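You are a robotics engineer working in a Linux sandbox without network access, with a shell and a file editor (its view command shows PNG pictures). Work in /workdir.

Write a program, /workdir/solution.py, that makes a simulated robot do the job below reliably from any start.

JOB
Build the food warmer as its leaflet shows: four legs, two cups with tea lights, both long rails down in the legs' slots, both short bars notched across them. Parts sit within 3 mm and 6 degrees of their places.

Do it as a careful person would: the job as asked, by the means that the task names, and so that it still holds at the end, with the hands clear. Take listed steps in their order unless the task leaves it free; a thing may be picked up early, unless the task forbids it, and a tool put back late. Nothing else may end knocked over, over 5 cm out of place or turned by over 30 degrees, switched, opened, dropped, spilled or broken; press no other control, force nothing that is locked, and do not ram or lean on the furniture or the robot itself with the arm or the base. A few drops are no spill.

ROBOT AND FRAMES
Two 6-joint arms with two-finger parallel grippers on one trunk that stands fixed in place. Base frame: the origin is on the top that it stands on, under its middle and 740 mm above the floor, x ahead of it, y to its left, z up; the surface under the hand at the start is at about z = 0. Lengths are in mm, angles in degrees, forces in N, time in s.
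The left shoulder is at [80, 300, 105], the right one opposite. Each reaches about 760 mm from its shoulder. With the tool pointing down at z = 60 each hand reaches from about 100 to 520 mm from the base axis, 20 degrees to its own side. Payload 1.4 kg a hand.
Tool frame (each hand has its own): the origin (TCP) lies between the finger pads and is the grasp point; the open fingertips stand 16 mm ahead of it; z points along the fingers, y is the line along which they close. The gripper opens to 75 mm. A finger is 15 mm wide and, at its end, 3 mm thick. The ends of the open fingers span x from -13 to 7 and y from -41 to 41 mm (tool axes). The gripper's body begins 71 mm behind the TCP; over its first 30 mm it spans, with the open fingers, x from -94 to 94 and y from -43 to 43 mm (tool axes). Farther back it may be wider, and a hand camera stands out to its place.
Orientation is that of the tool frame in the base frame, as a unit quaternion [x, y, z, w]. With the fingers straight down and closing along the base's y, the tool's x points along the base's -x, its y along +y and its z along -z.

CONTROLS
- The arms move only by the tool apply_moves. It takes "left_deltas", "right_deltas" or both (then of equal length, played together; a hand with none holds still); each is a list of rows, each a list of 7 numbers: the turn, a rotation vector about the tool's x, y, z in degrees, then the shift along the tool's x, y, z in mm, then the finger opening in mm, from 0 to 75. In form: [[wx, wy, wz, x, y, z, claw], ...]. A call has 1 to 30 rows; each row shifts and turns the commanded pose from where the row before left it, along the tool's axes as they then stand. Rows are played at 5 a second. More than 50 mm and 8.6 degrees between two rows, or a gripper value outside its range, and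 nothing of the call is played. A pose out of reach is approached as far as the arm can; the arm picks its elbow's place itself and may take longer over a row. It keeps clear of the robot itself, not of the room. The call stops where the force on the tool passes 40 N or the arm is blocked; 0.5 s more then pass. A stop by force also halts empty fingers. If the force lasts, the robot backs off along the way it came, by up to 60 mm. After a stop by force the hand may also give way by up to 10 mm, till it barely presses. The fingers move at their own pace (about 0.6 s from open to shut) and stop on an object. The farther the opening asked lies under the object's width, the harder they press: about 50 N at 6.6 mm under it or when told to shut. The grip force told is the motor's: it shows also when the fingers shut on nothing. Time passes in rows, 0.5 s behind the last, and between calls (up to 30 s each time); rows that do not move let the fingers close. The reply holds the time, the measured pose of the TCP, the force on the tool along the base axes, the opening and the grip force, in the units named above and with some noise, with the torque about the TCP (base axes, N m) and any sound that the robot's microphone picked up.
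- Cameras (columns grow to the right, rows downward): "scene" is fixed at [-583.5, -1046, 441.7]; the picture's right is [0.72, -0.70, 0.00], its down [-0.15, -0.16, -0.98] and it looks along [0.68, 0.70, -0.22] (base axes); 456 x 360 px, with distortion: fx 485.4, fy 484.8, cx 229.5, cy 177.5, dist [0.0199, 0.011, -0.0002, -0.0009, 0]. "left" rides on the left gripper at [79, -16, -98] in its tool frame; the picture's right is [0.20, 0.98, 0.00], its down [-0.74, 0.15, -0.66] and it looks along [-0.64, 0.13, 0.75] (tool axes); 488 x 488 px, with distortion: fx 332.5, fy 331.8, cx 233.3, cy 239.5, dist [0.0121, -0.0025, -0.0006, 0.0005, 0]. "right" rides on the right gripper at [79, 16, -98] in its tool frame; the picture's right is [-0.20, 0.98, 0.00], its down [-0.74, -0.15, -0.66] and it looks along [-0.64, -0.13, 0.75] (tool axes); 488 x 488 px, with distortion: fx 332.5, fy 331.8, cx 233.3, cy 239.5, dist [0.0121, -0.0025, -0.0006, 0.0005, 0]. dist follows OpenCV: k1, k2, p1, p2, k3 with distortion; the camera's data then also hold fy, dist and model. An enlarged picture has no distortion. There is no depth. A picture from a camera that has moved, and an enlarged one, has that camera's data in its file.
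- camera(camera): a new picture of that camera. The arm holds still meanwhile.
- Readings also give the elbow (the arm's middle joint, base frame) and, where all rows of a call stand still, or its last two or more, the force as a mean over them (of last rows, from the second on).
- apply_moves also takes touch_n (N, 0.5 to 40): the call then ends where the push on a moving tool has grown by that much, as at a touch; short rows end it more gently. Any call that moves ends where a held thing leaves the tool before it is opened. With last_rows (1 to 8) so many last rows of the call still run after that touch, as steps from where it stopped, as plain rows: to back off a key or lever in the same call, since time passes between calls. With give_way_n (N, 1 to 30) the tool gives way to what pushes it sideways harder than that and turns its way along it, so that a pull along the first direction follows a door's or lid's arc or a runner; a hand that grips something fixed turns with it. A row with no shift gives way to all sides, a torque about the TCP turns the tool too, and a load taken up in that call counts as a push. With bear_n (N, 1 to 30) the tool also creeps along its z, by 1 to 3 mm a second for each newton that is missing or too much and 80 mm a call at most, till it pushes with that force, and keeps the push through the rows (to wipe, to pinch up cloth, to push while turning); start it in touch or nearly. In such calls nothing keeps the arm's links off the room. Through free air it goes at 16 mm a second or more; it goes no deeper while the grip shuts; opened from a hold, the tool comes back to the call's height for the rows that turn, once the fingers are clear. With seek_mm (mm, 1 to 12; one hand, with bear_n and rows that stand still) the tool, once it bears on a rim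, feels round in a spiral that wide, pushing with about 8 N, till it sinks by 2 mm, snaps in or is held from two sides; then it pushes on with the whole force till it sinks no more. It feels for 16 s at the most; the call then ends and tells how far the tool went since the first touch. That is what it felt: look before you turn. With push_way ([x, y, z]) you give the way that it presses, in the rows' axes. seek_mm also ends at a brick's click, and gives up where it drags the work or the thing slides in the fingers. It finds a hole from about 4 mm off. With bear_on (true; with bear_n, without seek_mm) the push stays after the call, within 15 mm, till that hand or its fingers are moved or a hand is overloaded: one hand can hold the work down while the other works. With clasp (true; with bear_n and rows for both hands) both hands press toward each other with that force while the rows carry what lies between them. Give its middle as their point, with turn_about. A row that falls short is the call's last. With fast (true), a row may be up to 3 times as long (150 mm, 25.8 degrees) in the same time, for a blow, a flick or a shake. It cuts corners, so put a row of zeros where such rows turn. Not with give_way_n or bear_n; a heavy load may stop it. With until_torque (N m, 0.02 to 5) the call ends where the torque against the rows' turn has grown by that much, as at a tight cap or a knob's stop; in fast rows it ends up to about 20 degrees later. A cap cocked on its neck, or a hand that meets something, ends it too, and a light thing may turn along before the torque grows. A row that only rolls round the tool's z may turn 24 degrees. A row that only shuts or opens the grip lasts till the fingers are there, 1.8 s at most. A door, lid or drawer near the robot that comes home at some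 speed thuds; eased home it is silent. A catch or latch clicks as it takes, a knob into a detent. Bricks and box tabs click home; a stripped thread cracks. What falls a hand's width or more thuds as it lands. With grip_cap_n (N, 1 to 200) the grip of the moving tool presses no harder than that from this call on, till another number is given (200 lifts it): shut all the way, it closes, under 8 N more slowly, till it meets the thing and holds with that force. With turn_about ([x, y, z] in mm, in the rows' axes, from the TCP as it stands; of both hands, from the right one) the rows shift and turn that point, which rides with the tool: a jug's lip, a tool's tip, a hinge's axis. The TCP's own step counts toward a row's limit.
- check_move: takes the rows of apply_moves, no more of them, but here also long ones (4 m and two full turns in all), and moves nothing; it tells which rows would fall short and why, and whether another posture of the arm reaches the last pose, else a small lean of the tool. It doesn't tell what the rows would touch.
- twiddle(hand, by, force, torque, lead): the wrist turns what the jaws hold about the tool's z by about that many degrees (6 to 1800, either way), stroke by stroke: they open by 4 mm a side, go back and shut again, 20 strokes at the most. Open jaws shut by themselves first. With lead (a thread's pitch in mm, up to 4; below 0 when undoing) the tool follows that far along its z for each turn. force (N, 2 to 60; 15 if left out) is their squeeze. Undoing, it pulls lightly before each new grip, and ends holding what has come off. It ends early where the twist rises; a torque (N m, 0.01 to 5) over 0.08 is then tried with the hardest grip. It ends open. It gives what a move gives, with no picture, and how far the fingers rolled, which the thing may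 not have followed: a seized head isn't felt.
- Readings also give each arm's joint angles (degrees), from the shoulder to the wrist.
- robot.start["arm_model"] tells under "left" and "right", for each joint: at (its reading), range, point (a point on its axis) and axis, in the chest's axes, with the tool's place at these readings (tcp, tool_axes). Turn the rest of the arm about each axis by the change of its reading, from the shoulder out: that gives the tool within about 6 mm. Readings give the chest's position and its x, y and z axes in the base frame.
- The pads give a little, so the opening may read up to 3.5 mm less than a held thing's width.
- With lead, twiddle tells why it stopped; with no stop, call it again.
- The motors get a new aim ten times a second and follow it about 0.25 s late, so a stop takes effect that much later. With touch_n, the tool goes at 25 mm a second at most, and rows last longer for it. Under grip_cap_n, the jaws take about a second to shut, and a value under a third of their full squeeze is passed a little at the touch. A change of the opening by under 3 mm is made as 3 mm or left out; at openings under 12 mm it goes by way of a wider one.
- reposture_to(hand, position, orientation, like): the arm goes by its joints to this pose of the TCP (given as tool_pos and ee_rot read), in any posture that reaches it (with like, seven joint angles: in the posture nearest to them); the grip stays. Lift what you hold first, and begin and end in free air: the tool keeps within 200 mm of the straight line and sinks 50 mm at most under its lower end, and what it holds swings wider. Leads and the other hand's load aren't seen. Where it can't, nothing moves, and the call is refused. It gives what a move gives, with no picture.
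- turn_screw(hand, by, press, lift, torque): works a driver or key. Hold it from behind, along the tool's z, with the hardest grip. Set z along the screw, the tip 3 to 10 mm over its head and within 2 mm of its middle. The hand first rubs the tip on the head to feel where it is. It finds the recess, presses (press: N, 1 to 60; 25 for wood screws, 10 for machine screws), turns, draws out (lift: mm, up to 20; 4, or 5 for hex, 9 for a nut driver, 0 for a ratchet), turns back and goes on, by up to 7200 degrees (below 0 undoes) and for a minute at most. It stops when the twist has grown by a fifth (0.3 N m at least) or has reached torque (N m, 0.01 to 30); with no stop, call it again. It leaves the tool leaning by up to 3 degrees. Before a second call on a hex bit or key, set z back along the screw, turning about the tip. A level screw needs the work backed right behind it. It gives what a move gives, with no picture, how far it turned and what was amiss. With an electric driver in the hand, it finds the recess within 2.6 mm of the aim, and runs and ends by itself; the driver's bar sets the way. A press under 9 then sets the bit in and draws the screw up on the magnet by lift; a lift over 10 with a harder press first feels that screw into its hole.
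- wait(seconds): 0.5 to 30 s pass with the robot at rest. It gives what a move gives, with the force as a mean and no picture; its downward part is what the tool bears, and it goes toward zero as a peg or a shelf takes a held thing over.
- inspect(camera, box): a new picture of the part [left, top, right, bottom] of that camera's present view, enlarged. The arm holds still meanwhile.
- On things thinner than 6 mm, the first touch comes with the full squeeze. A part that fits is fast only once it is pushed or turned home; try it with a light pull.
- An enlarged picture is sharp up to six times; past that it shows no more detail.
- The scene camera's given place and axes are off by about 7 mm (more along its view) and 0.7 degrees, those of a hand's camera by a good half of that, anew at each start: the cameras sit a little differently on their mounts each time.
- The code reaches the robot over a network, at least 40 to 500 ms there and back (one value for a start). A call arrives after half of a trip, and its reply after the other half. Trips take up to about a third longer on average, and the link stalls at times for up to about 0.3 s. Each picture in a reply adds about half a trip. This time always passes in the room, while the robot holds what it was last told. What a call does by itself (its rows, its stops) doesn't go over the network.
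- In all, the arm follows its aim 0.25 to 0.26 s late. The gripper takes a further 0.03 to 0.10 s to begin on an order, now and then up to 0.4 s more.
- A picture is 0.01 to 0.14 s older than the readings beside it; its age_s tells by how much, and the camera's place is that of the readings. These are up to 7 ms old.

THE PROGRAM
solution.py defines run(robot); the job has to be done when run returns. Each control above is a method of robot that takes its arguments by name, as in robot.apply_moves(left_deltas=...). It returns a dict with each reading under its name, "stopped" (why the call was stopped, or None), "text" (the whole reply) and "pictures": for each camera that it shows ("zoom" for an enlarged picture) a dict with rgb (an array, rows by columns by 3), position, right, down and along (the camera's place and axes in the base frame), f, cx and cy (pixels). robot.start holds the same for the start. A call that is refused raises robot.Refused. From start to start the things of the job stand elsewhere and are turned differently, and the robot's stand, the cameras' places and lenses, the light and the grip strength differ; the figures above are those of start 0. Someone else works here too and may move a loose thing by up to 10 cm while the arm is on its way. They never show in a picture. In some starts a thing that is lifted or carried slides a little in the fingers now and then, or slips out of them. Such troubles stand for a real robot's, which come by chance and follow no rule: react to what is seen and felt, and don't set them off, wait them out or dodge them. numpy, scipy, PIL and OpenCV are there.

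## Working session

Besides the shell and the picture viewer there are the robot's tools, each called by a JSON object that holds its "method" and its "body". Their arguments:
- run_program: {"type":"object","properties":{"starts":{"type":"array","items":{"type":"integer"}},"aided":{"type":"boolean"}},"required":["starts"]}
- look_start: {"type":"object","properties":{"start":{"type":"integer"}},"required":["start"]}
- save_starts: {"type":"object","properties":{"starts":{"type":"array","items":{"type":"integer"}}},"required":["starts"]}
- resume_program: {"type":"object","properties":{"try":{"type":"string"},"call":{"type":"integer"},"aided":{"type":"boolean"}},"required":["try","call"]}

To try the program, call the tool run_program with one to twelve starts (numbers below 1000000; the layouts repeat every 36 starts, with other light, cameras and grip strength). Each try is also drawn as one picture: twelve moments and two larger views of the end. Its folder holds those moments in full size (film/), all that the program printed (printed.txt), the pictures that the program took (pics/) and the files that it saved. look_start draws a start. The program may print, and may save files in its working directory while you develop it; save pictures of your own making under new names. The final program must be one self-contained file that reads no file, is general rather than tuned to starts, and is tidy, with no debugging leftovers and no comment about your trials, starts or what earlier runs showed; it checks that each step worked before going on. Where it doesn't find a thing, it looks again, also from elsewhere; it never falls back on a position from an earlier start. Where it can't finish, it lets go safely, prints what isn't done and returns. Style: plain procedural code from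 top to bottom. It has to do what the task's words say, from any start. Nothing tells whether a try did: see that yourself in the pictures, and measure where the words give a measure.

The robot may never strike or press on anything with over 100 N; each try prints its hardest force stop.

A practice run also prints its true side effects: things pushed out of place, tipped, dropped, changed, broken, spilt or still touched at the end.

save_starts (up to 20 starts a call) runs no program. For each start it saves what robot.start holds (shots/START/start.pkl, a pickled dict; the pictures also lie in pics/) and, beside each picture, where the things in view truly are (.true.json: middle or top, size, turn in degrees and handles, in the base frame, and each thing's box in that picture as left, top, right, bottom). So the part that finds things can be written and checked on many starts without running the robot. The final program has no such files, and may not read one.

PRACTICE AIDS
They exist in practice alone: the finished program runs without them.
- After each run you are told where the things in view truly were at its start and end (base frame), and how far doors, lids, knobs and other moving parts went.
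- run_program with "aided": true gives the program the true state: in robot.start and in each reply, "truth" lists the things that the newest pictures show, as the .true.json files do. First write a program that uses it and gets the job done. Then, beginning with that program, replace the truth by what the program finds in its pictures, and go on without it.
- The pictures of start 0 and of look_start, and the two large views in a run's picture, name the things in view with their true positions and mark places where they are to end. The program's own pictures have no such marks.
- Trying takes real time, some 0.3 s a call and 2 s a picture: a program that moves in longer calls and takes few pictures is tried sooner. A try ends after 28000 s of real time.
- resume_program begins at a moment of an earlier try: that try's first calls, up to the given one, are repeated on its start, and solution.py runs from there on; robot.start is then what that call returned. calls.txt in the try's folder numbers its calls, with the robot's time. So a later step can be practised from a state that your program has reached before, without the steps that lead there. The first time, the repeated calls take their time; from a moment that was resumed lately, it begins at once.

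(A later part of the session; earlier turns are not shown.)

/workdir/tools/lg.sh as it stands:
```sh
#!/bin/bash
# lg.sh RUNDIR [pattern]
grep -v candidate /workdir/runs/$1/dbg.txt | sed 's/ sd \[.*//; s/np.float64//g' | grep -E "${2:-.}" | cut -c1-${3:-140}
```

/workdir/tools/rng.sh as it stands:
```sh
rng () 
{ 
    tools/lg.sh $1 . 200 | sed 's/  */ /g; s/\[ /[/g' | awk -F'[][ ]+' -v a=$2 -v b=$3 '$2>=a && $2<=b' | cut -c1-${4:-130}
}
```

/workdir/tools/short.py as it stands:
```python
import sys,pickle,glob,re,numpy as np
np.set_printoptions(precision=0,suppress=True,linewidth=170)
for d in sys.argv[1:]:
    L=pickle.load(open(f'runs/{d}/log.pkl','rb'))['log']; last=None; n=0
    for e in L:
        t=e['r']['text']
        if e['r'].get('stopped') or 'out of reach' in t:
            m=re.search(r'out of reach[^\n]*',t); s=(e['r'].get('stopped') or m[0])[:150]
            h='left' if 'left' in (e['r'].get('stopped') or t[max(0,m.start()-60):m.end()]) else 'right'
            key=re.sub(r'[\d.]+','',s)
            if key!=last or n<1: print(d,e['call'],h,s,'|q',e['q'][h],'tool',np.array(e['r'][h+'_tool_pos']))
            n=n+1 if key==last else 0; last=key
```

{"method": "run_program", "body": {"starts": [23,24,25,26,27,28,29,30,31,32,33,34], "aided": true}}

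```text
start 23: the program ran to its end; ended at 1126 s after 587 calls; force stops 0; side effects: none; picture: runs/027_start23/film.png
truly, at the start (base frame, mm): cast iron warmer base middle [358.0, 37.0, 18.0], turned -2.0 degrees; slotted brass leg middle [356.0, 256.0, 52.0], turned -61.0 degrees; slotted brass leg middle [411.0, 287.0, 52.0], turned 29.0 degrees; slotted brass leg middle [387.0, 200.0, 52.0], turned 29.0 degrees; slotted brass leg middle [443.0, 231.0, 52.0], turned -61.0 degrees; long steel rail middle [154.0, -203.0, 12.0], turned 105.0 degrees; short copper bar middle [449.0, -317.0, 12.0], turned -97.0 degrees; red candle cup middle [554.0, 145.0, 10.0], turned -161.0 degrees; tea light middle [262.0, 238.0, 12.0], turned 172.0 degrees; long steel rail middle [402.0, -235.0, 20.0], turned -90.0 degrees; short copper bar middle [322.0, -235.0, 20.0], turned -90.0 degrees; red candle cup middle [136.0, 186.0, 10.0], turned 175.0 degrees; tea light middle [194.0, 120.0, 12.0], turned 28.0 degrees; leg rack middle [399.0, 244.0, 14.0], turned -61.0 degrees; bar rack middle [342.0, -235.0, 9.0], turned -90.0 degrees; warmer leaflet middle [583.0, -315.0, 133.0], turned -90.0 degrees
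truly, at the end (base frame, mm): cast iron warmer base middle [358.0, 37.0, 18.0], turned -2.0 degrees; slotted brass leg middle [451.0, 89.0, 57.0], turned -2.0 degrees; slotted brass leg middle [446.0, -23.0, 57.0], turned -2.0 degrees; slotted brass leg middle [266.0, -16.0, 57.0], turned -2.0 degrees; slotted brass leg middle [271.0, 96.0, 57.0], turned -2.0 degrees; long steel rail middle [356.0, -19.0, 94.0], turned 178.0 degrees; short copper bar middle [317.0, 39.0, 94.0], turned 88.0 degrees; red candle cup middle [398.0, 34.0, 23.0], turned 165.0 degrees; tea light middle [317.0, 38.0, 30.0], turned 112.0 degrees; long steel rail middle [361.0, 93.0, 94.0], turned 178.0 degrees; short copper bar middle [401.0, 36.0, 94.0], turned -92.0 degrees; red candle cup middle [317.0, 38.0, 23.0], turned 84.0 degrees; tea light middle [398.0, 34.0, 30.0], turned -37.0 degrees; square post middle [435.0, -545.0, 104.0], turned -90.0 degrees; square post middle [435.0, -645.0, 104.0], turned -90.0 degrees; round plunger rod middle [435.0, -595.0, 72.0], turned -90.0 degrees
truly, parts that move: third window handle turns from 0 (shut) to 90 (open) degrees: 0 at the start, 0 to 0 on the way, 0 at the end
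The food warmer is built.

start 24: the program ran to its end; ended at 1200 s after 594 calls; force stops 0; side effects: none; picture: runs/027_start24/film.png
truly, at the start (base frame, mm): cast iron warmer base middle [463.0, 161.0, 18.0], turned -179.0 degrees; slotted brass leg middle [408.0, 375.0, 52.0], turned -85.0 degrees; slotted brass leg middle [472.0, 381.0, 52.0], turned 5.0 degrees; slotted brass leg middle [414.0, 311.0, 52.0], turned 5.0 degrees; slotted brass leg middle [478.0, 317.0, 52.0], turned -85.0 degrees; long steel rail middle [347.0, -111.0, 20.0], turned -106.0 degrees; short copper bar middle [222.0, 49.0, 12.0], turned 9.0 degrees; red candle cup middle [168.0, 328.0, 10.0], turned 61.0 degrees; tea light middle [276.0, 430.0, 12.0], turned -95.0 degrees; long steel rail middle [442.0, -83.0, 12.0], turned 82.0 degrees; short copper bar middle [164.0, -43.0, 12.0], turned 133.0 degrees; red candle cup middle [253.0, 157.0, 10.0], turned 37.0 degrees; tea light middle [168.0, 443.0, 12.0], turned 139.0 degrees; leg rack middle [443.0, 346.0, 14.0], turned -85.0 degrees; white nozzle middle [311.0, -386.0, 28.0], turned -90.0 degrees; square post middle [435.0, -445.0, 104.0], turned -90.0 degrees
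truly, at the end (base frame, mm): cast iron warmer base middle [463.0, 161.0, 18.0], turned -179.0 degrees; slotted brass leg middle [552.0, 218.0, 57.0], turned -179.0 degrees; slotted brass leg middle [554.0, 106.0, 57.0], turned 1.0 degrees; slotted brass leg middle [374.0, 104.0, 57.0], turned 1.0 degrees; slotted brass leg middle [372.0, 216.0, 57.0], turned -179.0 degrees; long steel rail middle [464.0, 104.0, 94.0], turned 1.0 degrees; short copper bar middle [505.0, 161.0, 94.0], turned 91.0 degrees; red candle cup middle [423.0, 161.0, 23.0], turned -118.0 degrees; tea light middle [505.0, 161.0, 30.0], turned -139.0 degrees; long steel rail middle [462.0, 217.0, 94.0], turned -179.0 degrees; short copper bar middle [421.0, 160.0, 94.0], turned 91.0 degrees; red candle cup middle [504.0, 162.0, 23.0], turned 98.0 degrees; tea light middle [423.0, 161.0, 30.0], turned 20.0 degrees; square post middle [435.0, -445.0, 104.0], turned -90.0 degrees; square post middle [435.0, -545.0, 104.0], turned -90.0 degrees; round plunger rod middle [435.0, -495.0, 72.0], turned -90.0 degrees
a cup is no longer where it was
The food warmer is built.

start 25: the program ran to its end; ended at 1075 s after 578 calls; force stops 0; side effects: none; picture: runs/027_start25/film.png
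truly, at the start (base frame, mm): cast iron warmer base middle [342.0, 30.0, 18.0], turned -90.0 degrees; slotted brass leg middle [324.0, 283.0, 52.0], turned -85.0 degrees; slotted brass leg middle [387.0, 289.0, 52.0], turned 5.0 degrees; slotted brass leg middle [330.0, 219.0, 52.0], turned 5.0 degrees; slotted brass leg middle [393.0, 225.0, 52.0], turned -85.0 degrees; long steel rail middle [169.0, -160.0, 12.0], turned 86.0 degrees; short copper bar middle [454.0, -268.0, 12.0], turned 99.0 degrees; red candle cup middle [188.0, 339.0, 10.0], turned -132.0 degrees; tea light middle [144.0, 152.0, 12.0], turned 39.0 degrees; long steel rail middle [401.0, -243.0, 20.0], turned -91.0 degrees; short copper bar middle [321.0, -241.0, 20.0], turned -91.0 degrees; red candle cup middle [515.0, 276.0, 10.0], turned 43.0 degrees; tea light middle [478.0, 88.0, 12.0], turned 74.0 degrees; leg rack middle [359.0, 254.0, 14.0], turned -85.0 degrees; bar rack middle [341.0, -242.0, 9.0], turned -91.0 degrees; warmer leaflet middle [583.0, -315.0, 133.0], turned -90.0 degrees
truly, at the end (base frame, mm): cast iron warmer base middle [342.0, 30.0, 18.0], turned -90.0 degrees; slotted brass leg middle [398.0, -60.0, 57.0], turned -90.0 degrees; slotted brass leg middle [398.0, 120.0, 57.0], turned -90.0 degrees; slotted brass leg middle [286.0, 120.0, 57.0], turned -90.0 degrees; slotted brass leg middle [286.0, -60.0, 57.0], turned -90.0 degrees; long steel rail middle [399.0, 30.0, 94.0], turned 90.0 degrees; short copper bar middle [342.0, 73.0, 94.0], turned 180.0 degrees; red candle cup middle [341.0, 71.0, 23.0], turned 93.0 degrees; tea light middle [341.0, 70.0, 30.0], turned 24.0 degrees; long steel rail middle [287.0, 31.0, 94.0], turned -90.0 degrees; short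 copper bar middle [343.0, -11.0, 94.0], turned 180.0 degrees; red candle cup middle [341.0, -10.0, 23.0], turned 58.0 degrees; tea light middle [342.0, -10.0, 30.0], turned 104.0 degrees; square post middle [435.0, -545.0, 104.0], turned -90.0 degrees; square post middle [435.0, -645.0, 104.0], turned -90.0 degrees; round plunger rod middle [435.0, -595.0, 72.0], turned -90.0 degrees
The food warmer is built.

start 26: the program ran to its end; ended at 1365 s after 689 calls; force stops 0; side effects: none; picture: runs/027_start26/film.png
truly, at the start (base frame, mm): cast iron warmer base middle [519.0, 130.0, 18.0], turned 9.0 degrees; slotted brass leg middle [378.0, 390.0, 52.0], turned -72.0 degrees; slotted brass leg middle [439.0, 409.0, 52.0], turned 18.0 degrees; slotted brass leg middle [398.0, 329.0, 52.0], turned 17.0 degrees; slotted brass leg middle [458.0, 349.0, 52.0], turned -72.0 degrees; long steel rail middle [354.0, 120.0, 12.0], turned 102.0 degrees; short copper bar middle [141.0, -209.0, 12.0], turned -91.0 degrees; red candle cup middle [283.0, 352.0, 10.0], turned -20.0 degrees; tea light middle [245.0, 159.0, 12.0], turned 93.0 degrees; long steel rail middle [460.0, -153.0, 12.0], turned -92.0 degrees; short copper bar middle [188.0, 32.0, 12.0], turned -13.0 degrees; red candle cup middle [168.0, 382.0, 10.0], turned -145.0 degrees; tea light middle [205.0, 240.0, 12.0], turned 172.0 degrees; leg rack middle [418.0, 369.0, 14.0], turned -72.0 degrees; white nozzle middle [311.0, -386.0, 28.0], turned -90.0 degrees; square post middle [435.0, -445.0, 104.0], turned -90.0 degrees
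truly, at the end (base frame, mm): cast iron warmer base middle [519.0, 130.0, 18.0], turned 9.0 degrees; slotted brass leg middle [422.0, 171.0, 57.0], turned -170.0 degrees; slotted brass leg middle [599.0, 200.0, 57.0], turned 9.0 degrees; slotted brass leg middle [617.0, 89.0, 57.0], turned 9.0 degrees; slotted brass leg middle [440.0, 60.0, 57.0], turned 9.0 degrees; long steel rail middle [529.0, 75.0, 94.0], turned -171.0 degrees; short copper bar middle [479.0, 123.0, 94.0], turned -80.0 degrees; red candle cup middle [558.0, 137.0, 23.0], turned -44.0 degrees; tea light middle [559.0, 137.0, 30.0], turned 114.0 degrees; long steel rail middle [511.0, 185.0, 94.0], turned 10.0 degrees; short copper bar middle [562.0, 136.0, 94.0], turned -80.0 degrees; red candle cup middle [481.0, 123.0, 23.0], turned -137.0 degrees; tea light middle [481.0, 123.0, 30.0], turned -73.0 degrees; square post middle [435.0, -445.0, 104.0], turned -90.0 degrees; square post middle [435.0, -545.0, 104.0], turned -90.0 degrees; round plunger rod middle [435.0, -495.0, 72.0], turned -90.0 degrees
a light is no longer where it was
The food warmer is built.

start 27: the program ran to its end; ended at 1169 s after 589 calls; force stops 0; side effects: none; picture: runs/027_start27/film.png
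truly, at the start (base frame, mm): cast iron warmer base middle [400.0, 52.0, 18.0], turned 0.0 degrees; slotted brass leg middle [451.0, 290.0, 52.0], turned -116.0 degrees; slotted brass leg middle [509.0, 262.0, 52.0], turned -26.0 degrees; slotted brass leg middle [423.0, 232.0, 52.0], turned -26.0 degrees; slotted brass leg middle [481.0, 204.0, 52.0], turned -116.0 degrees; long steel rail middle [362.0, -235.0, 20.0], turned -90.0 degrees; short copper bar middle [282.0, -235.0, 20.0], turned -90.0 degrees; red candle cup middle [306.0, 346.0, 10.0], turned -48.0 degrees; tea light middle [201.0, 333.0, 12.0], turned -106.0 degrees; long steel rail middle [140.0, -141.0, 12.0], turned -99.0 degrees; short copper bar middle [462.0, -260.0, 12.0], turned 88.0 degrees; red candle cup middle [331.0, 250.0, 10.0], turned 3.0 degrees; tea light middle [187.0, 155.0, 12.0], turned 104.0 degrees; leg rack middle [466.0, 247.0, 14.0], turned -116.0 degrees; bar rack middle [342.0, -235.0, 9.0], turned -90.0 degrees; warmer leaflet middle [583.0, -315.0, 133.0], turned -90.0 degrees
truly, at the end (base frame, mm): cast iron warmer base middle [400.0, 52.0, 18.0], turned 0.0 degrees; slotted brass leg middle [310.0, -4.0, 57.0], turned -180.0 degrees; slotted brass leg middle [490.0, 108.0, 57.0], turned 0.0 degrees; slotted brass leg middle [490.0, -4.0, 57.0], turned 0.0 degrees; slotted brass leg middle [310.0, 108.0, 57.0], turned -180.0 degrees; long steel rail middle [401.0, 108.0, 94.0], turned -180.0 degrees; short copper bar middle [358.0, 52.0, 94.0], turned -90.0 degrees; red candle cup middle [439.0, 53.0, 23.0], turned -94.0 degrees; tea light middle [360.0, 52.0, 30.0], turned 148.0 degrees; long steel rail middle [400.0, -4.0, 94.0], turned 0.0 degrees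; short copper bar middle [443.0, 52.0, 94.0], turned -90.0 degrees; red candle cup middle [360.0, 52.0, 23.0], turned 2.0 degrees; tea light middle [439.0, 53.0, 30.0], turned 27.0 degrees; square post middle [435.0, -545.0, 104.0], turned -90.0 degrees; square post middle [435.0, -645.0, 104.0], turned -90.0 degrees; round plunger rod middle [435.0, -595.0, 72.0], turned -90.0 degrees
truly, parts that move: third window handle turns from 0 (shut) to 90 (open) degrees: 0 at the start, 0 to 0 on the way, 0 at the end
a light is no longer where it was
The food warmer is built.

start 28: the program ran to its end; ended at 1525 s after 752 calls; force stops 0; side effects: none; picture: runs/027_start28/film.png
truly, at the start (base frame, mm): cast iron warmer base middle [368.0, 42.0, 18.0], turned -91.0 degrees; slotted brass leg middle [448.0, 293.0, 52.0], turned -93.0 degrees; slotted brass leg middle [512.0, 289.0, 52.0], turned -3.0 degrees; slotted brass leg middle [445.0, 229.0, 52.0], turned -3.0 degrees; slotted brass leg middle [508.0, 225.0, 52.0], turned -93.0 degrees; long steel rail middle [357.0, -256.0, 20.0], turned -86.0 degrees; short copper bar middle [277.0, -261.0, 20.0], turned -86.0 degrees; long steel rail middle [416.0, -275.0, 20.0], turned -104.0 degrees; short copper bar middle [131.0, -272.0, 12.0], turned 92.0 degrees; red candle cup middle [521.0, 89.0, 10.0], turned 62.0 degrees; tea light middle [207.0, -91.0, 12.0], turned -7.0 degrees; leg rack middle [478.0, 259.0, 14.0], turned -93.0 degrees; bar rack middle [337.0, -257.0, 9.0], turned -86.0 degrees; warmer leaflet middle [583.0, -315.0, 133.0], turned -90.0 degrees; white nozzle middle [311.0, -486.0, 28.0], turned -90.0 degrees; nozzle cradle middle [321.0, -485.0, 14.0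], turned -90.0 degrees
truly, at the end (base frame, mm): cast iron warmer base middle [368.0, 42.0, 18.0], turned -91.0 degrees; slotted brass leg middle [422.0, -49.0, 57.0], turned -91.0 degrees; slotted brass leg middle [314.0, 133.0, 57.0], turned -91.0 degrees; slotted brass leg middle [426.0, 131.0, 57.0], turned -91.0 degrees; slotted brass leg middle [310.0, -47.0, 57.0], turned -91.0 degrees; long steel rail middle [424.0, 41.0, 94.0], turned 89.0 degrees; short copper bar middle [369.0, 84.0, 94.0], turned 179.0 degrees; red candle cup middle [366.0, 2.0, 23.0], turned -62.0 degrees; tea light middle [369.0, 82.0, 30.0], turned 41.0 degrees; long steel rail middle [312.0, 43.0, 94.0], turned -91.0 degrees; short copper bar middle [131.0, -272.0, 12.0], turned 92.0 degrees; red candle cup middle [369.0, 83.0, 23.0], turned 59.0 degrees; tea light middle [366.0, 2.0, 30.0], turned -41.0 degrees; bar rack middle [342.0, -257.0, 9.0], turned -86.0 degrees; white nozzle middle [311.0, -486.0, 28.0], turned -90.0 degrees; nozzle cradle middle [321.0, -485.0, 14.0], turned -90.0 degrees
a rail does not go in
no bar is within reach
no bar is within reach
the right arm did not get through: it fell short
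the right arm did not get through: it fell short
the right arm did not get through: it fell short
the right arm did not get through: it fell short
the right arm did not get through: it fell short
the right arm did not get through: it fell short
the right arm did not get through: it fell short
the right arm did not get through: it fell short
the right arm did not get through: it fell short
the right arm did not get through: it fell short
the right arm did not get through: it fell short
the right arm did not get through: it fell short
Not in place: bar

start 29: the program ran to its end; ended at 1088 s after 553 calls; force stops 0; side effects: none; picture: runs/027_start29/film.png
truly, at the start (base frame, mm): cast iron warmer base middle [391.0, 34.0, 18.0], turned -96.0 degrees; slotted brass leg middle [326.0, 312.0, 52.0], turned -88.0 degrees; slotted brass leg middle [390.0, 314.0, 52.0], turned 2.0 degrees; slotted brass leg middle [328.0, 248.0, 52.0], turned 2.0 degrees; slotted brass leg middle [392.0, 250.0, 52.0], turned -88.0 degrees; long steel rail middle [194.0, -191.0, 12.0], turned -86.0 degrees; short copper bar middle [277.0, -228.0, 20.0], turned -109.0 degrees; red candle cup middle [563.0, 135.0, 10.0], turned -107.0 degrees; tea light middle [216.0, 368.0, 12.0], turned -165.0 degrees; long steel rail middle [445.0, -277.0, 12.0], turned 103.0 degrees; short copper bar middle [314.0, -240.0, 20.0], turned -109.0 degrees; red candle cup middle [203.0, 7.0, 10.0], turned -55.0 degrees; tea light middle [194.0, 112.0, 12.0], turned -43.0 degrees; leg rack middle [359.0, 281.0, 14.0], turned -88.0 degrees; bar rack middle [333.0, -247.0, 9.0], turned -109.0 degrees; warmer leaflet middle [584.0, -351.0, 133.0], turned -90.0 degrees
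truly, at the end (base frame, mm): cast iron warmer base middle [391.0, 34.0, 18.0], turned -96.0 degrees; slotted brass leg middle [326.0, -49.0, 57.0], turned -96.0 degrees; slotted brass leg middle [457.0, 118.0, 57.0], turned -96.0 degrees; slotted brass leg middle [346.0, 130.0, 57.0], turned -96.0 degrees; slotted brass leg middle [437.0, -61.0, 57.0], turned -96.0 degrees; long steel rail middle [336.0, 40.0, 94.0], turned -96.0 degrees; short copper bar middle [396.0, 76.0, 94.0], turned 174.0 degrees; red candle cup middle [387.0, -4.0, 23.0], turned -146.0 degrees; tea light middle [388.0, -5.0, 30.0], turned 98.0 degrees; long steel rail middle [447.0, 29.0, 94.0], turned -97.0 degrees; short copper bar middle [387.0, -7.0, 94.0], turned 174.0 degrees; red candle cup middle [396.0, 73.0, 23.0], turned -63.0 degrees; tea light middle [396.0, 73.0, 30.0], turned -6.0 degrees; square post middle [435.0, -545.0, 104.0], turned -90.0 degrees; square post middle [435.0, -645.0, 104.0], turned -90.0 degrees; round plunger rod middle [435.0, -595.0, 72.0], turned -90.0 degrees
truly, parts that move: third window handle turns from 0 (shut) to 90 (open) degrees: 0 at the start, 0 to 0 on the way, 0 at the end
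The food warmer is built.

start 30: the program ran to its end; ended at 1044 s after 543 calls; force stops 0; side effects: none; picture: runs/027_start30/film.png
truly, at the start (base frame, mm): cast iron warmer base middle [367.0, 277.0, 18.0], turned -6.0 degrees; slotted brass leg middle [366.0, 476.0, 52.0], turned -89.0 degrees; slotted brass leg middle [430.0, 477.0, 52.0], turned 1.0 degrees; slotted brass leg middle [367.0, 412.0, 52.0], turned 1.0 degrees; slotted brass leg middle [431.0, 413.0, 52.0], turned -89.0 degrees; long steel rail middle [390.0, -4.0, 20.0], turned -109.0 degrees; short copper bar middle [165.0, 3.0, 12.0], turned -22.0 degrees; red candle cup middle [279.0, 501.0, 10.0], turned -42.0 degrees; tea light middle [80.0, 467.0, 12.0], turned 20.0 degrees; long steel rail middle [427.0, -17.0, 20.0], turned -109.0 degrees; short copper bar middle [352.0, 10.0, 20.0], turned -109.0 degrees; red candle cup middle [150.0, 138.0, 10.0], turned -36.0 degrees; tea light middle [204.0, 517.0, 12.0], turned 73.0 degrees; white nozzle middle [311.0, -286.0, 28.0], turned -90.0 degrees; square post middle [435.0, -345.0, 104.0], turned -90.0 degrees; nozzle cradle middle [321.0, -285.0, 14.0], turned -90.0 degrees
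truly, at the end (base frame, mm): cast iron warmer base middle [367.0, 277.0, 18.0], turned -6.0 degrees; slotted brass leg middle [284.0, 342.0, 57.0], turned 174.0 degrees; slotted brass leg middle [451.0, 211.0, 57.0], turned -6.0 degrees; slotted brass leg middle [463.0, 323.0, 57.0], turned -6.0 degrees; slotted brass leg middle [272.0, 231.0, 57.0], turned 174.0 degrees; long steel rail middle [373.0, 332.0, 94.0], turned -6.0 degrees; short copper bar middle [409.0, 272.0, 94.0], turned -96.0 degrees; red candle cup middle [407.0, 273.0, 23.0], turned -122.0 degrees; tea light middle [329.0, 282.0, 30.0], turned -89.0 degrees; long steel rail middle [361.0, 221.0, 94.0], turned -6.0 degrees; short copper bar middle [325.0, 280.0, 94.0], turned 83.0 degrees; red candle cup middle [328.0, 282.0, 23.0], turned -27.0 degrees; tea light middle [408.0, 273.0, 30.0], turned 8.0 degrees; square post middle [435.0, -445.0, 104.0], turned -90.0 degrees; square post middle [435.0, -345.0, 104.0], turned -90.0 degrees; round plunger rod middle [435.0, -395.0, 72.0], turned -90.0 degrees
The food warmer is built.

start 31: the program ran to its end; ended at 1197 s after 515 calls; force stops 0; side effects: none; picture: runs/027_start31/film.png
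truly, at the start (base frame, mm): cast iron warmer base middle [295.0, 169.0, 18.0], turned -6.0 degrees; slotted brass leg middle [417.0, 361.0, 52.0], turned -56.0 degrees; slotted brass leg middle [470.0, 397.0, 52.0], turned 34.0 degrees; slotted brass leg middle [452.0, 308.0, 52.0], turned 34.0 degrees; slotted brass leg middle [506.0, 344.0, 52.0], turned -56.0 degrees; long steel rail middle [327.0, -65.0, 20.0], turned -93.0 degrees; short copper bar middle [111.0, 45.0, 12.0], turned 75.0 degrees; red candle cup middle [-10.0, 456.0, 10.0], turned -127.0 degrees; tea light middle [276.0, 349.0, 12.0], turned -115.0 degrees; long steel rail middle [382.0, -186.0, 12.0], turned -109.0 degrees; short copper bar middle [180.0, -60.0, 12.0], turned 93.0 degrees; red candle cup middle [460.0, 226.0, 10.0], turned 179.0 degrees; tea light middle [242.0, 408.0, 12.0], turned 90.0 degrees; square post middle [385.0, -395.0, 104.0], turned -90.0 degrees; round plunger rod middle [385.0, -445.0, 72.0], turned -90.0 degrees; white nozzle middle [261.0, -336.0, 28.0], turned -90.0 degrees
truly, at the end (base frame, mm): cast iron warmer base middle [295.0, 169.0, 18.0], turned -6.0 degrees; slotted brass leg middle [390.0, 215.0, 57.0], turned 174.0 degrees; slotted brass leg middle [379.0, 104.0, 57.0], turned -6.0 degrees; slotted brass leg middle [211.0, 233.0, 57.0], turned -6.0 degrees; slotted brass leg middle [200.0, 122.0, 57.0], turned -6.0 degrees; long steel rail middle [289.0, 113.0, 94.0], turned -6.0 degrees; short copper bar middle [253.0, 172.0, 94.0], turned 84.0 degrees; red candle cup middle [254.0, 172.0, 23.0], turned 62.0 degrees; tea light middle [334.0, 164.0, 30.0], turned -106.0 degrees; long steel rail middle [301.0, 224.0, 94.0], turned -6.0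 degrees; short copper bar middle [337.0, 164.0, 94.0], turned 84.0 degrees; red candle cup middle [334.0, 165.0, 23.0], turned -160.0 degrees; tea light middle [253.0, 172.0, 30.0], turned 23.0 degrees; square post middle [385.0, -495.0, 104.0], turned -90.0 degrees; square post middle [385.0, -395.0, 104.0], turned -90.0 degrees; round plunger rod middle [385.0, -445.0, 72.0], turned -90.0 degrees
truly, parts that move: third window handle turns from 0 (shut) to 90 (open) degrees: 0 at the start, 0 to 0 on the way, 0 at the end
The food warmer is built.

start 32: the program ran to its end; ended at 1629 s after 780 calls; force stops 0; side effects: none; picture: runs/027_start32/film.png
truly, at the start (base frame, mm): cast iron warmer base middle [319.0, 422.0, 18.0], turned -106.0 degrees; slotted brass leg middle [295.0, 676.0, 52.0], turned -66.0 degrees; slotted brass leg middle [353.0, 702.0, 52.0], turned 24.0 degrees; slotted brass leg middle [321.0, 618.0, 52.0], turned 24.0 degrees; slotted brass leg middle [379.0, 644.0, 52.0], turned -66.0 degrees; long steel rail middle [383.0, 143.0, 20.0], turned -108.0 degrees; short copper bar middle [307.0, 167.0, 20.0], turned -108.0 degrees; red candle cup middle [125.0, 409.0, 10.0], turned 82.0 degrees; tea light middle [34.0, 502.0, 12.0], turned 31.0 degrees; long steel rail middle [141.0, 181.0, 12.0], turned 84.0 degrees; short copper bar middle [345.0, 155.0, 20.0], turned -108.0 degrees; red candle cup middle [501.0, 375.0, 10.0], turned 28.0 degrees; tea light middle [134.0, 694.0, 12.0], turned 73.0 degrees; square post middle [435.0, -245.0, 104.0], turned -90.0 degrees; plunger handle middle [342.0, -205.0, 16.0], turned -90.0 degrees; nozzle clip middle [237.0, -220.0, 14.0], turned -90.0 degrees
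truly, at the end (base frame, mm): cast iron warmer base middle [319.0, 422.0, 18.0], turned -106.0 degrees; slotted brass leg middle [347.0, 320.0, 57.0], turned -106.0 degrees; slotted brass leg middle [290.0, 525.0, 57.0], turned 74.0 degrees; slotted brass leg middle [397.0, 493.0, 57.0], turned 74.0 degrees; slotted brass leg middle [240.0, 352.0, 57.0], turned 74.0 degrees; long steel rail middle [372.0, 406.0, 94.0], turned 74.0 degrees; short copper bar middle [307.0, 167.0, 20.0], turned -108.0 degrees; red candle cup middle [307.0, 384.0, 23.0], turned 127.0 degrees; tea light middle [307.0, 384.0, 30.0], turned -75.0 degrees; long steel rail middle [265.0, 437.0, 94.0], turned 74.0 degrees; short copper bar middle [345.0, 155.0, 20.0], turned -108.0 degrees; red candle cup middle [330.0, 461.0, 23.0], turned 26.0 degrees; tea light middle [331.0, 462.0, 30.0], turned 13.0 degrees; stuffer base middle [362.0, -420.0, 37.0], turned -90.0 degrees; steel barrel middle [432.0, -610.0, 50.0], turned -90.0 degrees; lock pin middle [232.0, -400.0, 8.0], turned -90.0 degrees
the left arm did not get through: it fell short
something is in the way to a leg
something is in the way to a leg
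no leg is within reach
a rail does not go in
a rail does not go in
a rail does not go in
there is no place to put a rail down
there is no place to put a rail down
there is no place to put a rail down
there is no place to put a rail down
there is no place to put a rail down
there is no place to put a rail down
there is no place to put a rail down
there is no place to put a rail down
there is no place to put a rail down
there is no place to put a rail down
there is no place to put a rail down
Not in place: rail, bar, bar

start 33: the program ran to its end; ended at 1482 s after 584 calls; force stops 0; side effects: none; picture: runs/027_start33/film.png
truly, at the start (base frame, mm): cast iron warmer base middle [350.0, 80.0, 18.0], turned -5.0 degrees; slotted brass leg middle [349.0, 295.0, 52.0], turned -108.0 degrees; slotted brass leg middle [410.0, 276.0, 52.0], turned -18.0 degrees; slotted brass leg middle [330.0, 234.0, 52.0], turned -18.0 degrees; slotted brass leg middle [391.0, 215.0, 52.0], turned -108.0 degrees; long steel rail middle [364.0, -181.0, 20.0], turned -103.0 degrees; short copper bar middle [462.0, -129.0, 12.0], turned -89.0 degrees; red candle cup middle [484.0, 215.0, 10.0], turned 92.0 degrees; tea light middle [208.0, 263.0, 12.0], turned 73.0 degrees; long steel rail middle [403.0, -190.0, 20.0], turned -103.0 degrees; short copper bar middle [177.0, -100.0, 12.0], turned -70.0 degrees; red candle cup middle [573.0, 71.0, 10.0], turned -42.0 degrees; tea light middle [185.0, 357.0, 12.0], turned 76.0 degrees; leg rack middle [370.0, 255.0, 14.0], turned -108.0 degrees; bar rack middle [345.0, -176.0, 9.0], turned -103.0 degrees; warmer leaflet middle [583.0, -315.0, 133.0], turned -90.0 degrees
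truly, at the end (base frame, mm): cast iron warmer base middle [350.0, 80.0, 18.0], turned -5.0 degrees; slotted brass leg middle [266.0, 144.0, 57.0], turned 175.0 degrees; slotted brass leg middle [434.0, 16.0, 57.0], turned -5.0 degrees; slotted brass leg middle [255.0, 32.0, 57.0], turned -5.0 degrees; slotted brass leg middle [445.0, 128.0, 57.0], turned 175.0 degrees; long steel rail middle [356.0, 135.0, 94.0], turned -5.0 degrees; short copper bar middle [463.0, -129.0, 12.0], turned -90.0 degrees; red candle cup middle [390.0, 77.0, 23.0], turned 11.0 degrees; tea light middle [390.0, 76.0, 30.0], turned 7.0 degrees; long steel rail middle [433.0, -202.0, 8.0], turned -98.0 degrees; short copper bar middle [177.0, -100.0, 12.0], turned -70.0 degrees; red candle cup middle [310.0, 83.0, 23.0], turned -63.0 degrees; tea light middle [310.0, 84.0, 30.0], turned -50.0 degrees; square post middle [435.0, -545.0, 104.0], turned -90.0 degrees; square post middle [435.0, -645.0, 104.0], turned -90.0 degrees; round plunger rod middle [435.0, -595.0, 72.0], turned -90.0 degrees
truly, parts that move: third window handle turns from 0 (shut) to 90 (open) degrees: 0 at the start, 0 to 0 on the way, 0 at the end
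the right arm did not get through: stopped in row 6 (right hand): the held thing left the tool; the commanded pose is now the measured one
no rail is within reach
no rail is within reach
no rail is within reach
no rail is within reach
no rail is within reach
no rail is within reach
no rail is within reach
no rail is within reach
no rail is within reach
no rail is within reach
no rail is within reach
Not in place: rail, bar, bar

start 34: the program ran to its end; ended at 981 s after 540 calls; force stops 0; side effects: none; picture: runs/027_start34/film.png
truly, at the start (base frame, mm): cast iron warmer base middle [342.0, 130.0, 18.0], turned -90.0 degrees; slotted brass leg middle [383.0, 388.0, 52.0], turned -75.0 degrees; slotted brass leg middle [445.0, 405.0, 52.0], turned 15.0 degrees; slotted brass leg middle [400.0, 326.0, 52.0], turned 16.0 degrees; slotted brass leg middle [462.0, 343.0, 52.0], turned -75.0 degrees; long steel rail middle [362.0, -135.0, 20.0], turned -90.0 degrees; short copper bar middle [172.0, -150.0, 12.0], turned 107.0 degrees; red candle cup middle [233.0, 302.0, 10.0], turned 109.0 degrees; tea light middle [156.0, 297.0, 12.0], turned -101.0 degrees; long steel rail middle [443.0, -40.0, 12.0], turned 89.0 degrees; short copper bar middle [136.0, 69.0, 12.0], turned 7.0 degrees; red candle cup middle [569.0, 149.0, 10.0], turned 140.0 degrees; tea light middle [200.0, 425.0, 12.0], turned 140.0 degrees; leg rack middle [422.0, 366.0, 14.0], turned -75.0 degrees; white nozzle middle [311.0, -386.0, 28.0], turned -90.0 degrees; square post middle [435.0, -445.0, 104.0], turned -90.0 degrees
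truly, at the end (base frame, mm): cast iron warmer base middle [342.0, 130.0, 18.0], turned -90.0 degrees; slotted brass leg middle [286.0, 40.0, 57.0], turned -90.0 degrees; slotted brass leg middle [398.0, 220.0, 57.0], turned -90.0 degrees; slotted brass leg middle [398.0, 40.0, 57.0], turned 90.0 degrees; long steel rail middle [399.0, 130.0, 94.0], turned -90.0 degrees; short copper bar middle [342.0, 172.0, 94.0], turned 180.0 degrees; red candle cup middle [341.0, 90.0, 23.0], turned 32.0 degrees; long steel rail middle [286.0, 130.0, 94.0], turned 90.0 degrees; short copper bar middle [343.0, 88.0, 94.0], turned 180.0 degrees; tea light middle [341.0, 90.0, 30.0], turned 50.0 degrees; square post middle [435.0, -445.0, 104.0], turned -90.0 degrees; square post middle [435.0, -545.0, 104.0], turned -90.0 degrees; round plunger rod middle [435.0, -495.0, 72.0], turned -90.0 degrees; plunger handle middle [342.0, -505.0, 16.0], turned -90.0 degrees; white nozzle middle [311.0, -386.0, 28.0], turned -90.0 degrees; nozzle clip middle [237.0, -520.0, 14.0], turned -90.0 degrees
The food warmer is built.
```

```bash
cd /workdir; tools/lg.sh 027_start28 "TROUBLE|CHECK|PASSED|SLID|BLOCKED|jobs|detours|DRAG" 200 | tail -42; python tools/short.py 027_start28 | cut -c1-300
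```

```text
[318 1058s] jobs leg [('left', 5, (2.7)), ('left', 6, (2.5))]
[372 1243s] PASSED leg 22 height -1.69 [ 2.95  1.25 -1.77  0.37 -0.62 -0.07]
[378 1254s] CHECK leg 0.55 [-0.41  0.75 -0.17 -0.32 -0.14  0.05] free 0.59 [ 2.16  0.77 -2.36 -0.55 -0.69 -0.42]
[378 1254s] jobs leg [('left', 6, (2.6))]
[413 1360s] PASSED leg 22 height 0.32 [ 0.85  0.43  0.14  0.57 -1.49 -0.  ]
[419 1383s] CHECK leg 0.63 [ 0.24  0.28  0.17 -0.6   0.21 -0.38] free 0.66 [-0.81  0.05  0.71 -0.72  0.67 -0.16]
[419 1383s] jobs rail [('right', 8, (3.9)), ('right', 9, (3.6))]
[464 1495s] PASSED rail 14 height 11.00 [ 0.98 -0.99  6.16 -1.25  3.09  0.95]
[489 1559s] PASSED rail 14 height 14.57 [ 0.8   0.88 10.32 -0.08  2.72 -0.12]
[510 1616s] PASSED rail 14 height 13.72 [ 1.05 -0.96  9.96 -0.41  2.4   0.27]
[530 1673s] PASSED rail 14 height 13.47 [ 0.02  0.45  9.81 -0.74  2.34 -0.47]
[531 1677s] TROUBLE a rail does not go in
[551 1805s] PASSED rail 14 height 17.49 [-0.32  1.43 12.11 -0.06  3.44 -0.1 ]
[566 1876s] SLID rail 0.67 [-0.7   0.01  3.46  0.07 27.17 -0.12]
[566 1879s] PASSED rail 14 height 12.78 [ 0.6   1.73 12.59 -0.97  0.13 -0.87]
[595 2003s] PASSED rail 14 height 0.69 [ 1.12 -0.08 -0.16 -0.15 -0.54 -0.09]
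[604 2017s] CHECK rail 0.76 [-0.07  1.48 -0.69  0.79 -0.01 -0.2 ] free 0.77 [-0.01  1.89 -1.28  0.61 -0.54 -0.64]
[604 2017s] jobs rail [('right', 9, (4.9))]
[631 2070s] PASSED rail 14 height -0.57 [ 0.13 -0.84 -0.65 -0.29  0.05 -0.22]
[638 2084s] CHECK rail 0.81 [ 0.4   0.51  0.25  1.19  0.07 -0.36] free 0.81 [ 0.41  0.47  0.33  1.29  0.09 -0.34]
[638 2084s] jobs bar [('right', 10, (3.8)), ('right', 11, (5.2))]
[672 2144s] PASSED bar 24 height -0.16 [ 1.34 -0.06 -0.7   0.51 -0.48  0.21]
[679 2160s] CHECK bar 0.82 [ 1.23 -0.45  0.6   1.37 -0.09  0.27] free 0.83 [ 1.22 -0.58  0.83  1.53 -0.08  0.28]
[679 2160s] jobs bar []
[679 2161s] TROUBLE no bar is within reach
[705 2210s] jobs bar []
[705 2211s] TROUBLE no bar is within reach
[728 2262s] jobs bar [('right', 10, (16.7))]
[735 2285s] jobs bar []
[735 2285s] detours bar [('right', (29.7))]
[741 2296s] TROUBLE the right arm did not get through: it fell short
[742 2297s] TROUBLE the right arm did not get through: it fell short
[743 2297s] TROUBLE the right arm did not get through: it fell short
[744 2297s] TROUBLE the right arm did not get through: it fell short
[745 2298s] TROUBLE the right arm did not get through: it fell short
[746 2298s] TROUBLE the right arm did not get through: it fell short
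[747 2299s] TROUBLE the right arm did not get through: it fell short
[748 2300s] TROUBLE the right arm did not get through: it fell short
[749 2300s] TROUBLE the right arm did not get through: it fell short
[750 2301s] TROUBLE the right arm did not get through: it fell short
[751 2301s] TROUBLE the right arm did not get through: it fell short
[752 2302s] TROUBLE the right arm did not get through: it fell short
027_start28 741 right out of reach, approached as far as the arm can: row 5 (row 5: the arm would meet the robot's body; short by 3.0 mm and 1.0 degrees) |q [ 86. -19.  36.  86.  -9.  -4.] tool [  97. -211.  120.]
027_start28 742 right out of reach, approached as far as the arm can: row 2 (row 2: joint 4 at its end (1 is at the shoulder); short by 17.0 mm and 7.0 degrees) |q [ 86. -20.  36.  86. -10.  -4.] tool [  98. -213.  122.]
027_start28 743 right out of reach, approached as far as the arm can: row 1 (row 1: joint 4 at its end (1 is at the shoulder); short by 5.0 mm and 1.0 degrees) |q [ 86. -20.  36.  86. -10.  -4.] tool [  98. -213.  123.]
```

```bash
cd /workdir && tools/lg.sh 027_start32 "TROUBLE|CHECK|PASSED|SLID|BLOCKED|jobs|detours|DRAG" 200 | tail -62 | head -54; python tools/short.py 027_start32 | cut -c1-300
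```

```text
[ 85  412s] jobs cup [('left', 0, (5.1)), ('left', 1, (4.8))]
[108  523s] PASSED cup 6.10 height 0.50 [ 0.14  0.42  0.5  -0.06 -0.22 -0.38]
[114  554s] CHECK cup 0.80 [ 1.43 -0.14  0.12 -0.27 -0.   -0.  ] free 0.80 [  1.46  -0.2    0.07  -0.28  -0.2  -60.49]
[114  554s] jobs cup [('left', 1, (17.3))]
[117  560s] TROUBLE the left arm did not get through: it fell short
[120  564s] jobs cup [('left', 1, (18.7))]
[148  653s] PASSED cup 6.10 height 0.47 [-0.68  0.44  0.47 -0.17 -0.73  0.14]
[154  679s] CHECK cup 0.79 [-0.63  0.58  0.8   0.08 -0.14  0.  ] free 0.79 [ -0.95   0.4    1.14  -0.54   0.66 -14.91]
[154  679s] jobs light [('left', 2, (6.3)), ('left', 3, (6.0))]
[181  737s] PASSED light 15 height 2.66 [ 0.55  0.15  2.66  0.06 -0.01  0.41]
[187  753s] CHECK light 0.84 [ 2.01 -0.75  0.1   0.05  0.12 -0.  ] free 0.84 [  1.97  -0.72   0.15   0.     0.18 -44.54]
[187  753s] jobs light [('left', 3, (6.1))]
[219  822s] PASSED light 15 height 3.67 [ 0.55  0.63  3.67  0.05 -0.07  0.21]
[225  838s] CHECK light 0.86 [ 0.28  0.62  0.25 -0.06 -0.2   0.  ] free 0.86 [ 0.27  0.64  0.28 -0.04 -0.22  0.  ]
[225  839s] jobs leg [('left', 4, (3.3)), ('left', 5, (2.9)), ('left', 6, (2.9)), ('left', 7, (3.6))]
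[257  916s] PASSED leg 22 height -0.47 [ 0.62  0.46 -0.49 -0.17 -0.22 -0.37]
[263  940s] CHECK leg 0.66 [-0.12  0.25  0.17  0.04 -0.06 -0.57] free 0.70 [-1.27  0.04  1.51  0.01  0.06 -0.01]
[263  941s] jobs leg [('left', 4, (3.1)), ('left', 5, (3.1)), ('left', 6, (3.2))]
[294 1065s] PASSED leg 22 height -1.31 [ 1.1   0.14 -1.34 -0.41  0.2   0.2 ]
[300 1090s] CHECK leg 0.69 [-0.25 -0.31 -0.12  0.02  0.04  0.44] free 0.70 [-0.22 -0.32 -0.48 -0.02  0.22  0.4 ]
[300 1090s] jobs leg [('left', 4, (3.2)), ('left', 5, (3.3))]
[309 1121s] TROUBLE something is in the way to a leg
[317 1209s] jobs leg [('left', 4, (4.5)), ('left', 5, (3.6))]
[332 1246s] TROUBLE something is in the way to a leg
[341 1356s] jobs leg [('left', 4, (4.8)), ('left', 5, (5.0))]
[382 1525s] PASSED leg 22 height 0.06 [ 0.4  -0.33  0.01 -0.07 -0.38  0.03]
[388 1555s] CHECK leg 0.66 [-0.33 -0.49 -0.   -0.02  0.27 -0.06] free 0.67 [-0.76 -0.55  0.04 -0.06  0.57 -0.04]
[388 1555s] jobs leg []
[388 1557s] TROUBLE no leg is within reach
[397 1653s] jobs leg [('left', 4, (4.1))]
[431 1744s] PASSED leg 22 height 0.47 [ 0.47 -0.11  0.4  -0.43 -0.51 -0.26]
[437 1760s] CHECK leg 0.72 [-0.03 -0.09  0.15  0.03  0.05 -0.02] free 0.72 [-0.66 -0.11  0.73  0.07  0.06  0.03]
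[437 1760s] jobs rail [('left', 8, (3.7)), ('left', 9, (3.7))]
[471 1863s] PASSED rail 14 height -1.13 [ 0.87  0.3  -1.86 -0.3   0.46  0.34]
[478 1887s] CHECK rail 0.80 [-0.5  -0.28 -0.25 -1.57  0.05  0.33] free 0.80 [-0.48 -0.42 -0.39 -1.55  0.08  0.3 ]
[478 1887s] jobs rail [('left', 8, (14.5))]
[524 2001s] PASSED rail 14 height 2.09 [-1.24  0.46  0.12  0.42 -1.26 -0.2 ]
[533 2027s] PASSED rail 4 height 2.59 [-0.67  1.23  1.41  0.34 -0.76  0.17]
[550 2071s] PASSED rail 4 height 3.89 [-2.8   0.17  2.93  0.06 -0.62 -0.15]
[564 2103s] PASSED rail 4 height 2.48 [-2.83  1.    2.46  0.7  -0.01  0.23]
[565 2106s] TROUBLE a rail does not go in
[592 2158s] PASSED rail 14 height 15.96 [-1.05 -0.3  10.22  1.38 -3.67 -0.12]
[603 2185s] PASSED rail 14 height 2.04 [ 0.2   0.38  1.39 -0.15  0.41 -0.06]
[633 2252s] PASSED rail 4 height 3.52 [-2.7  -0.1   3.32 -0.13  0.13 -0.14]
[646 2284s] PASSED rail 4 height 3.97 [-2.74  0.6   3.85 -0.18  0.08 -0.01]
[647 2288s] TROUBLE a rail does not go in
[667 2327s] PASSED rail 14 height 16.36 [-0.91 -0.28 10.17  0.97 -3.96 -0.12]
[700 2391s] PASSED rail 14 height 15.57 [-0.72 -0.18  8.96  0.49 -4.23  0.17]
[736 2454s] PASSED rail 14 height 17.17 [-0.82  2.77 15.86  1.29  0.84 -0.22]
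[772 2511s] PASSED rail 14 height 15.29 [-1.38  1.18 13.91  1.23  0.88 -0.07]
[773 2514s] TROUBLE a rail does not go in
[773 2514s] TROUBLE there is no place to put a rail down
[773 2514s] TROUBLE there is no place to put a rail down
[773 2514s] TROUBLE there is no place to put a rail down
027_start32 117 left out of reach, approached as far as the arm can: row 10 (row 10: the arm would meet the robot's body; short by 10.0 mm and 0.0 degrees) |q [ 77. -44.  49.  71. -17.  65.] tool [100. 421.  91.]
```

```bash
cd /workdir && source tools/rng.sh; rng 027_start32 478 566 190 | grep -v "fit " | head -90
```

```text
[478 1887s] CHECK rail 0.80 [-0.5 -0.28 -0.25 -1.57 0.05 0.33] free 0.80 [-0.48 -0.42 -0.39 -1.55 0.08 0.3 ]
[478 1887s] CK 478 placed 9 held []
[478 1887s] jobs rail [('left', 8, (14.5))]
[478 1887s] travel left gap 30 0 1 3 [-79.5 11.87 15.63 86.18 7.29 19.3 ]
[482 1903s] sight 0.71 rail(131,181) e[-10. 0. 2.] y0 t0
[485 1913s] sight 0.76 rail(130,182) e[-11. 1. 2.] y0 t0
[486 1914s] settle 1 [-0.06 0.16 0.63 0.31 0.3 0.13]
[487 1915s] settle 0 [-0.8 0.28 -0.15 0.15 -0.08 0.1 ]
[488 1917s] gripped rail 5.30
[489 1919s] CK 489 placed 9 held [('left', 'rail')]
[489 1919s] travel left gap 30 12 1 0 [-0.4 -28.32 34.06 73.02 27.1 111.79]
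[495 1933s] settle 1 [-0.73 0.03 0.53 -0.01 0.56 0.08]
[498 1936s] settle 3 [-0.12 -0.11 0.55 0.22 0.8 -0.4 ]
[500 1944s] hover [-0.13 1.28 -0.37 -0.16 -1. 0.5 ]
[507 1954s] settle 7 [0.53 0.31 -0.09 0.35 0.36 -0.63]
[509 1961s] hover [-1.1 0.18 0.26 -0.4 -0.66 0.87]
[513 1968s] settle 4 [-0.1 0.47 0.25 0.23 0.4 0.53]
[515 1977s] hover [0.35 1.55 -0.2 -0.2 -0.29 -0.87]
[517 1981s] settle 2 [-0.23 0.56 -0.8 0.15 0.26 0.11]
[519 1987s] hover [0.09 0.22 0.7 -0.11 -0.41 0.21]
[520 1990s] stroke [0.61 -1.52 8.25 -1.71 -0.74 0.08]
[521 1992s] down 0 [0.02 -0.85 1.84 -0.34 -0.17 0.08]
[522 1994s] down 1 [-1.52 -0.55 0.29 0.04 0.45 0.17]
[524 2001s] PASSED rail 14 height 2.09 [-1.24 0.46 0.12 0.42 -1.26 -0.2 ]
[526 2008s] settle 1 [-0.07 0.8 -0.2 0.42 0.26 -0.25]
[528 2015s] hover [0.06 0.35 0.04 -0.32 0.15 0.48]
[529 2018s] stroke [-0.35 -1.01 1.13 -1.63 0.17 0.22]
[530 2021s] down 1 [-1.68 -0.53 1.65 0.17 0.52 0.16]
[531 2023s] down 2 [-0.56 0.29 0.79 0.21 0.49 0.17]
[533 2027s] PASSED rail 4 height 2.59 [-0.67 1.23 1.41 0.34 -0.76 0.17]
[536 2036s] settle 2 [-0.19 0.15 0.18 0.7 0.32 0.11]
[538 2040s] hover [0.53 1.6 -0.55 -0.56 -0.43 -0.15]
[540 2046s] settle 2 [-0.42 -0.08 0.03 0.5 0.39 -0.2 ]
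[542 2050s] hover [0.27 1.08 0.02 -0.59 -0.5 0.34]
[543 2053s] stroke [-0.92 -1.42 1.61 -2.27 0.05 0.15]
[544 2055s] down 1 [-2.19 -0.7 2.21 0.13 0.58 0.24]
[545 2058s] down 2 [-0.82 0.37 1.61 0.2 0.82 0.43]
[546 2060s] down 3 [-4.57 -0.92 2.9 0.34 1.02 0.47]
[547 2063s] down 4 [-3.56 0.37 2.12 0.12 1.2 0.39]
[548 2065s] down 5 [-3.72 -1.5 3.25 0.3 1.29 0.25]
[550 2071s] PASSED rail 4 height 3.89 [-2.8 0.17 2.93 0.06 -0.62 -0.15]
[553 2079s] settle 2 [-0.14 -0.64 -0.11 0.29 0.53 0.27]
[555 2083s] hover [0.1 0.93 0. -0.22 -0.74 0.43]
[556 2087s] stroke [-0.66 -1.18 1.73 -1.45 -0.34 0.23]
[557 2088s] stroke [-2.81 -0.72 2.01 -2.47 0.33 0.37]
[558 2090s] down 1 [-1.52 -0.4 2.68 0.26 0.41 0.18]
[559 2092s] down 2 [-0.37 0.2 1.73 0.31 0.43 0.29]
[560 2094s] down 3 [-3.08 -0.17 2.09 0.12 0.61 0.19]
[561 2097s] down 4 [-2.37 0.79 2.04 0.08 0.93 0.23]
[562 2099s] down 5 [-3.35 -0.63 3.11 0.64 1.1 0.2 ]
[564 2103s] PASSED rail 4 height 2.48 [-2.83 1. 2.46 0.7 -0.01 0.23]
[565 2106s] TROUBLE a rail does not go in
[565 2106s] CK 565 placed 9 held [('left', 'rail')]
[565 2106s] travel left gap 30 3 1 0 [-5.52 -28.78 38.4 70.17 34.63 106.51]
```

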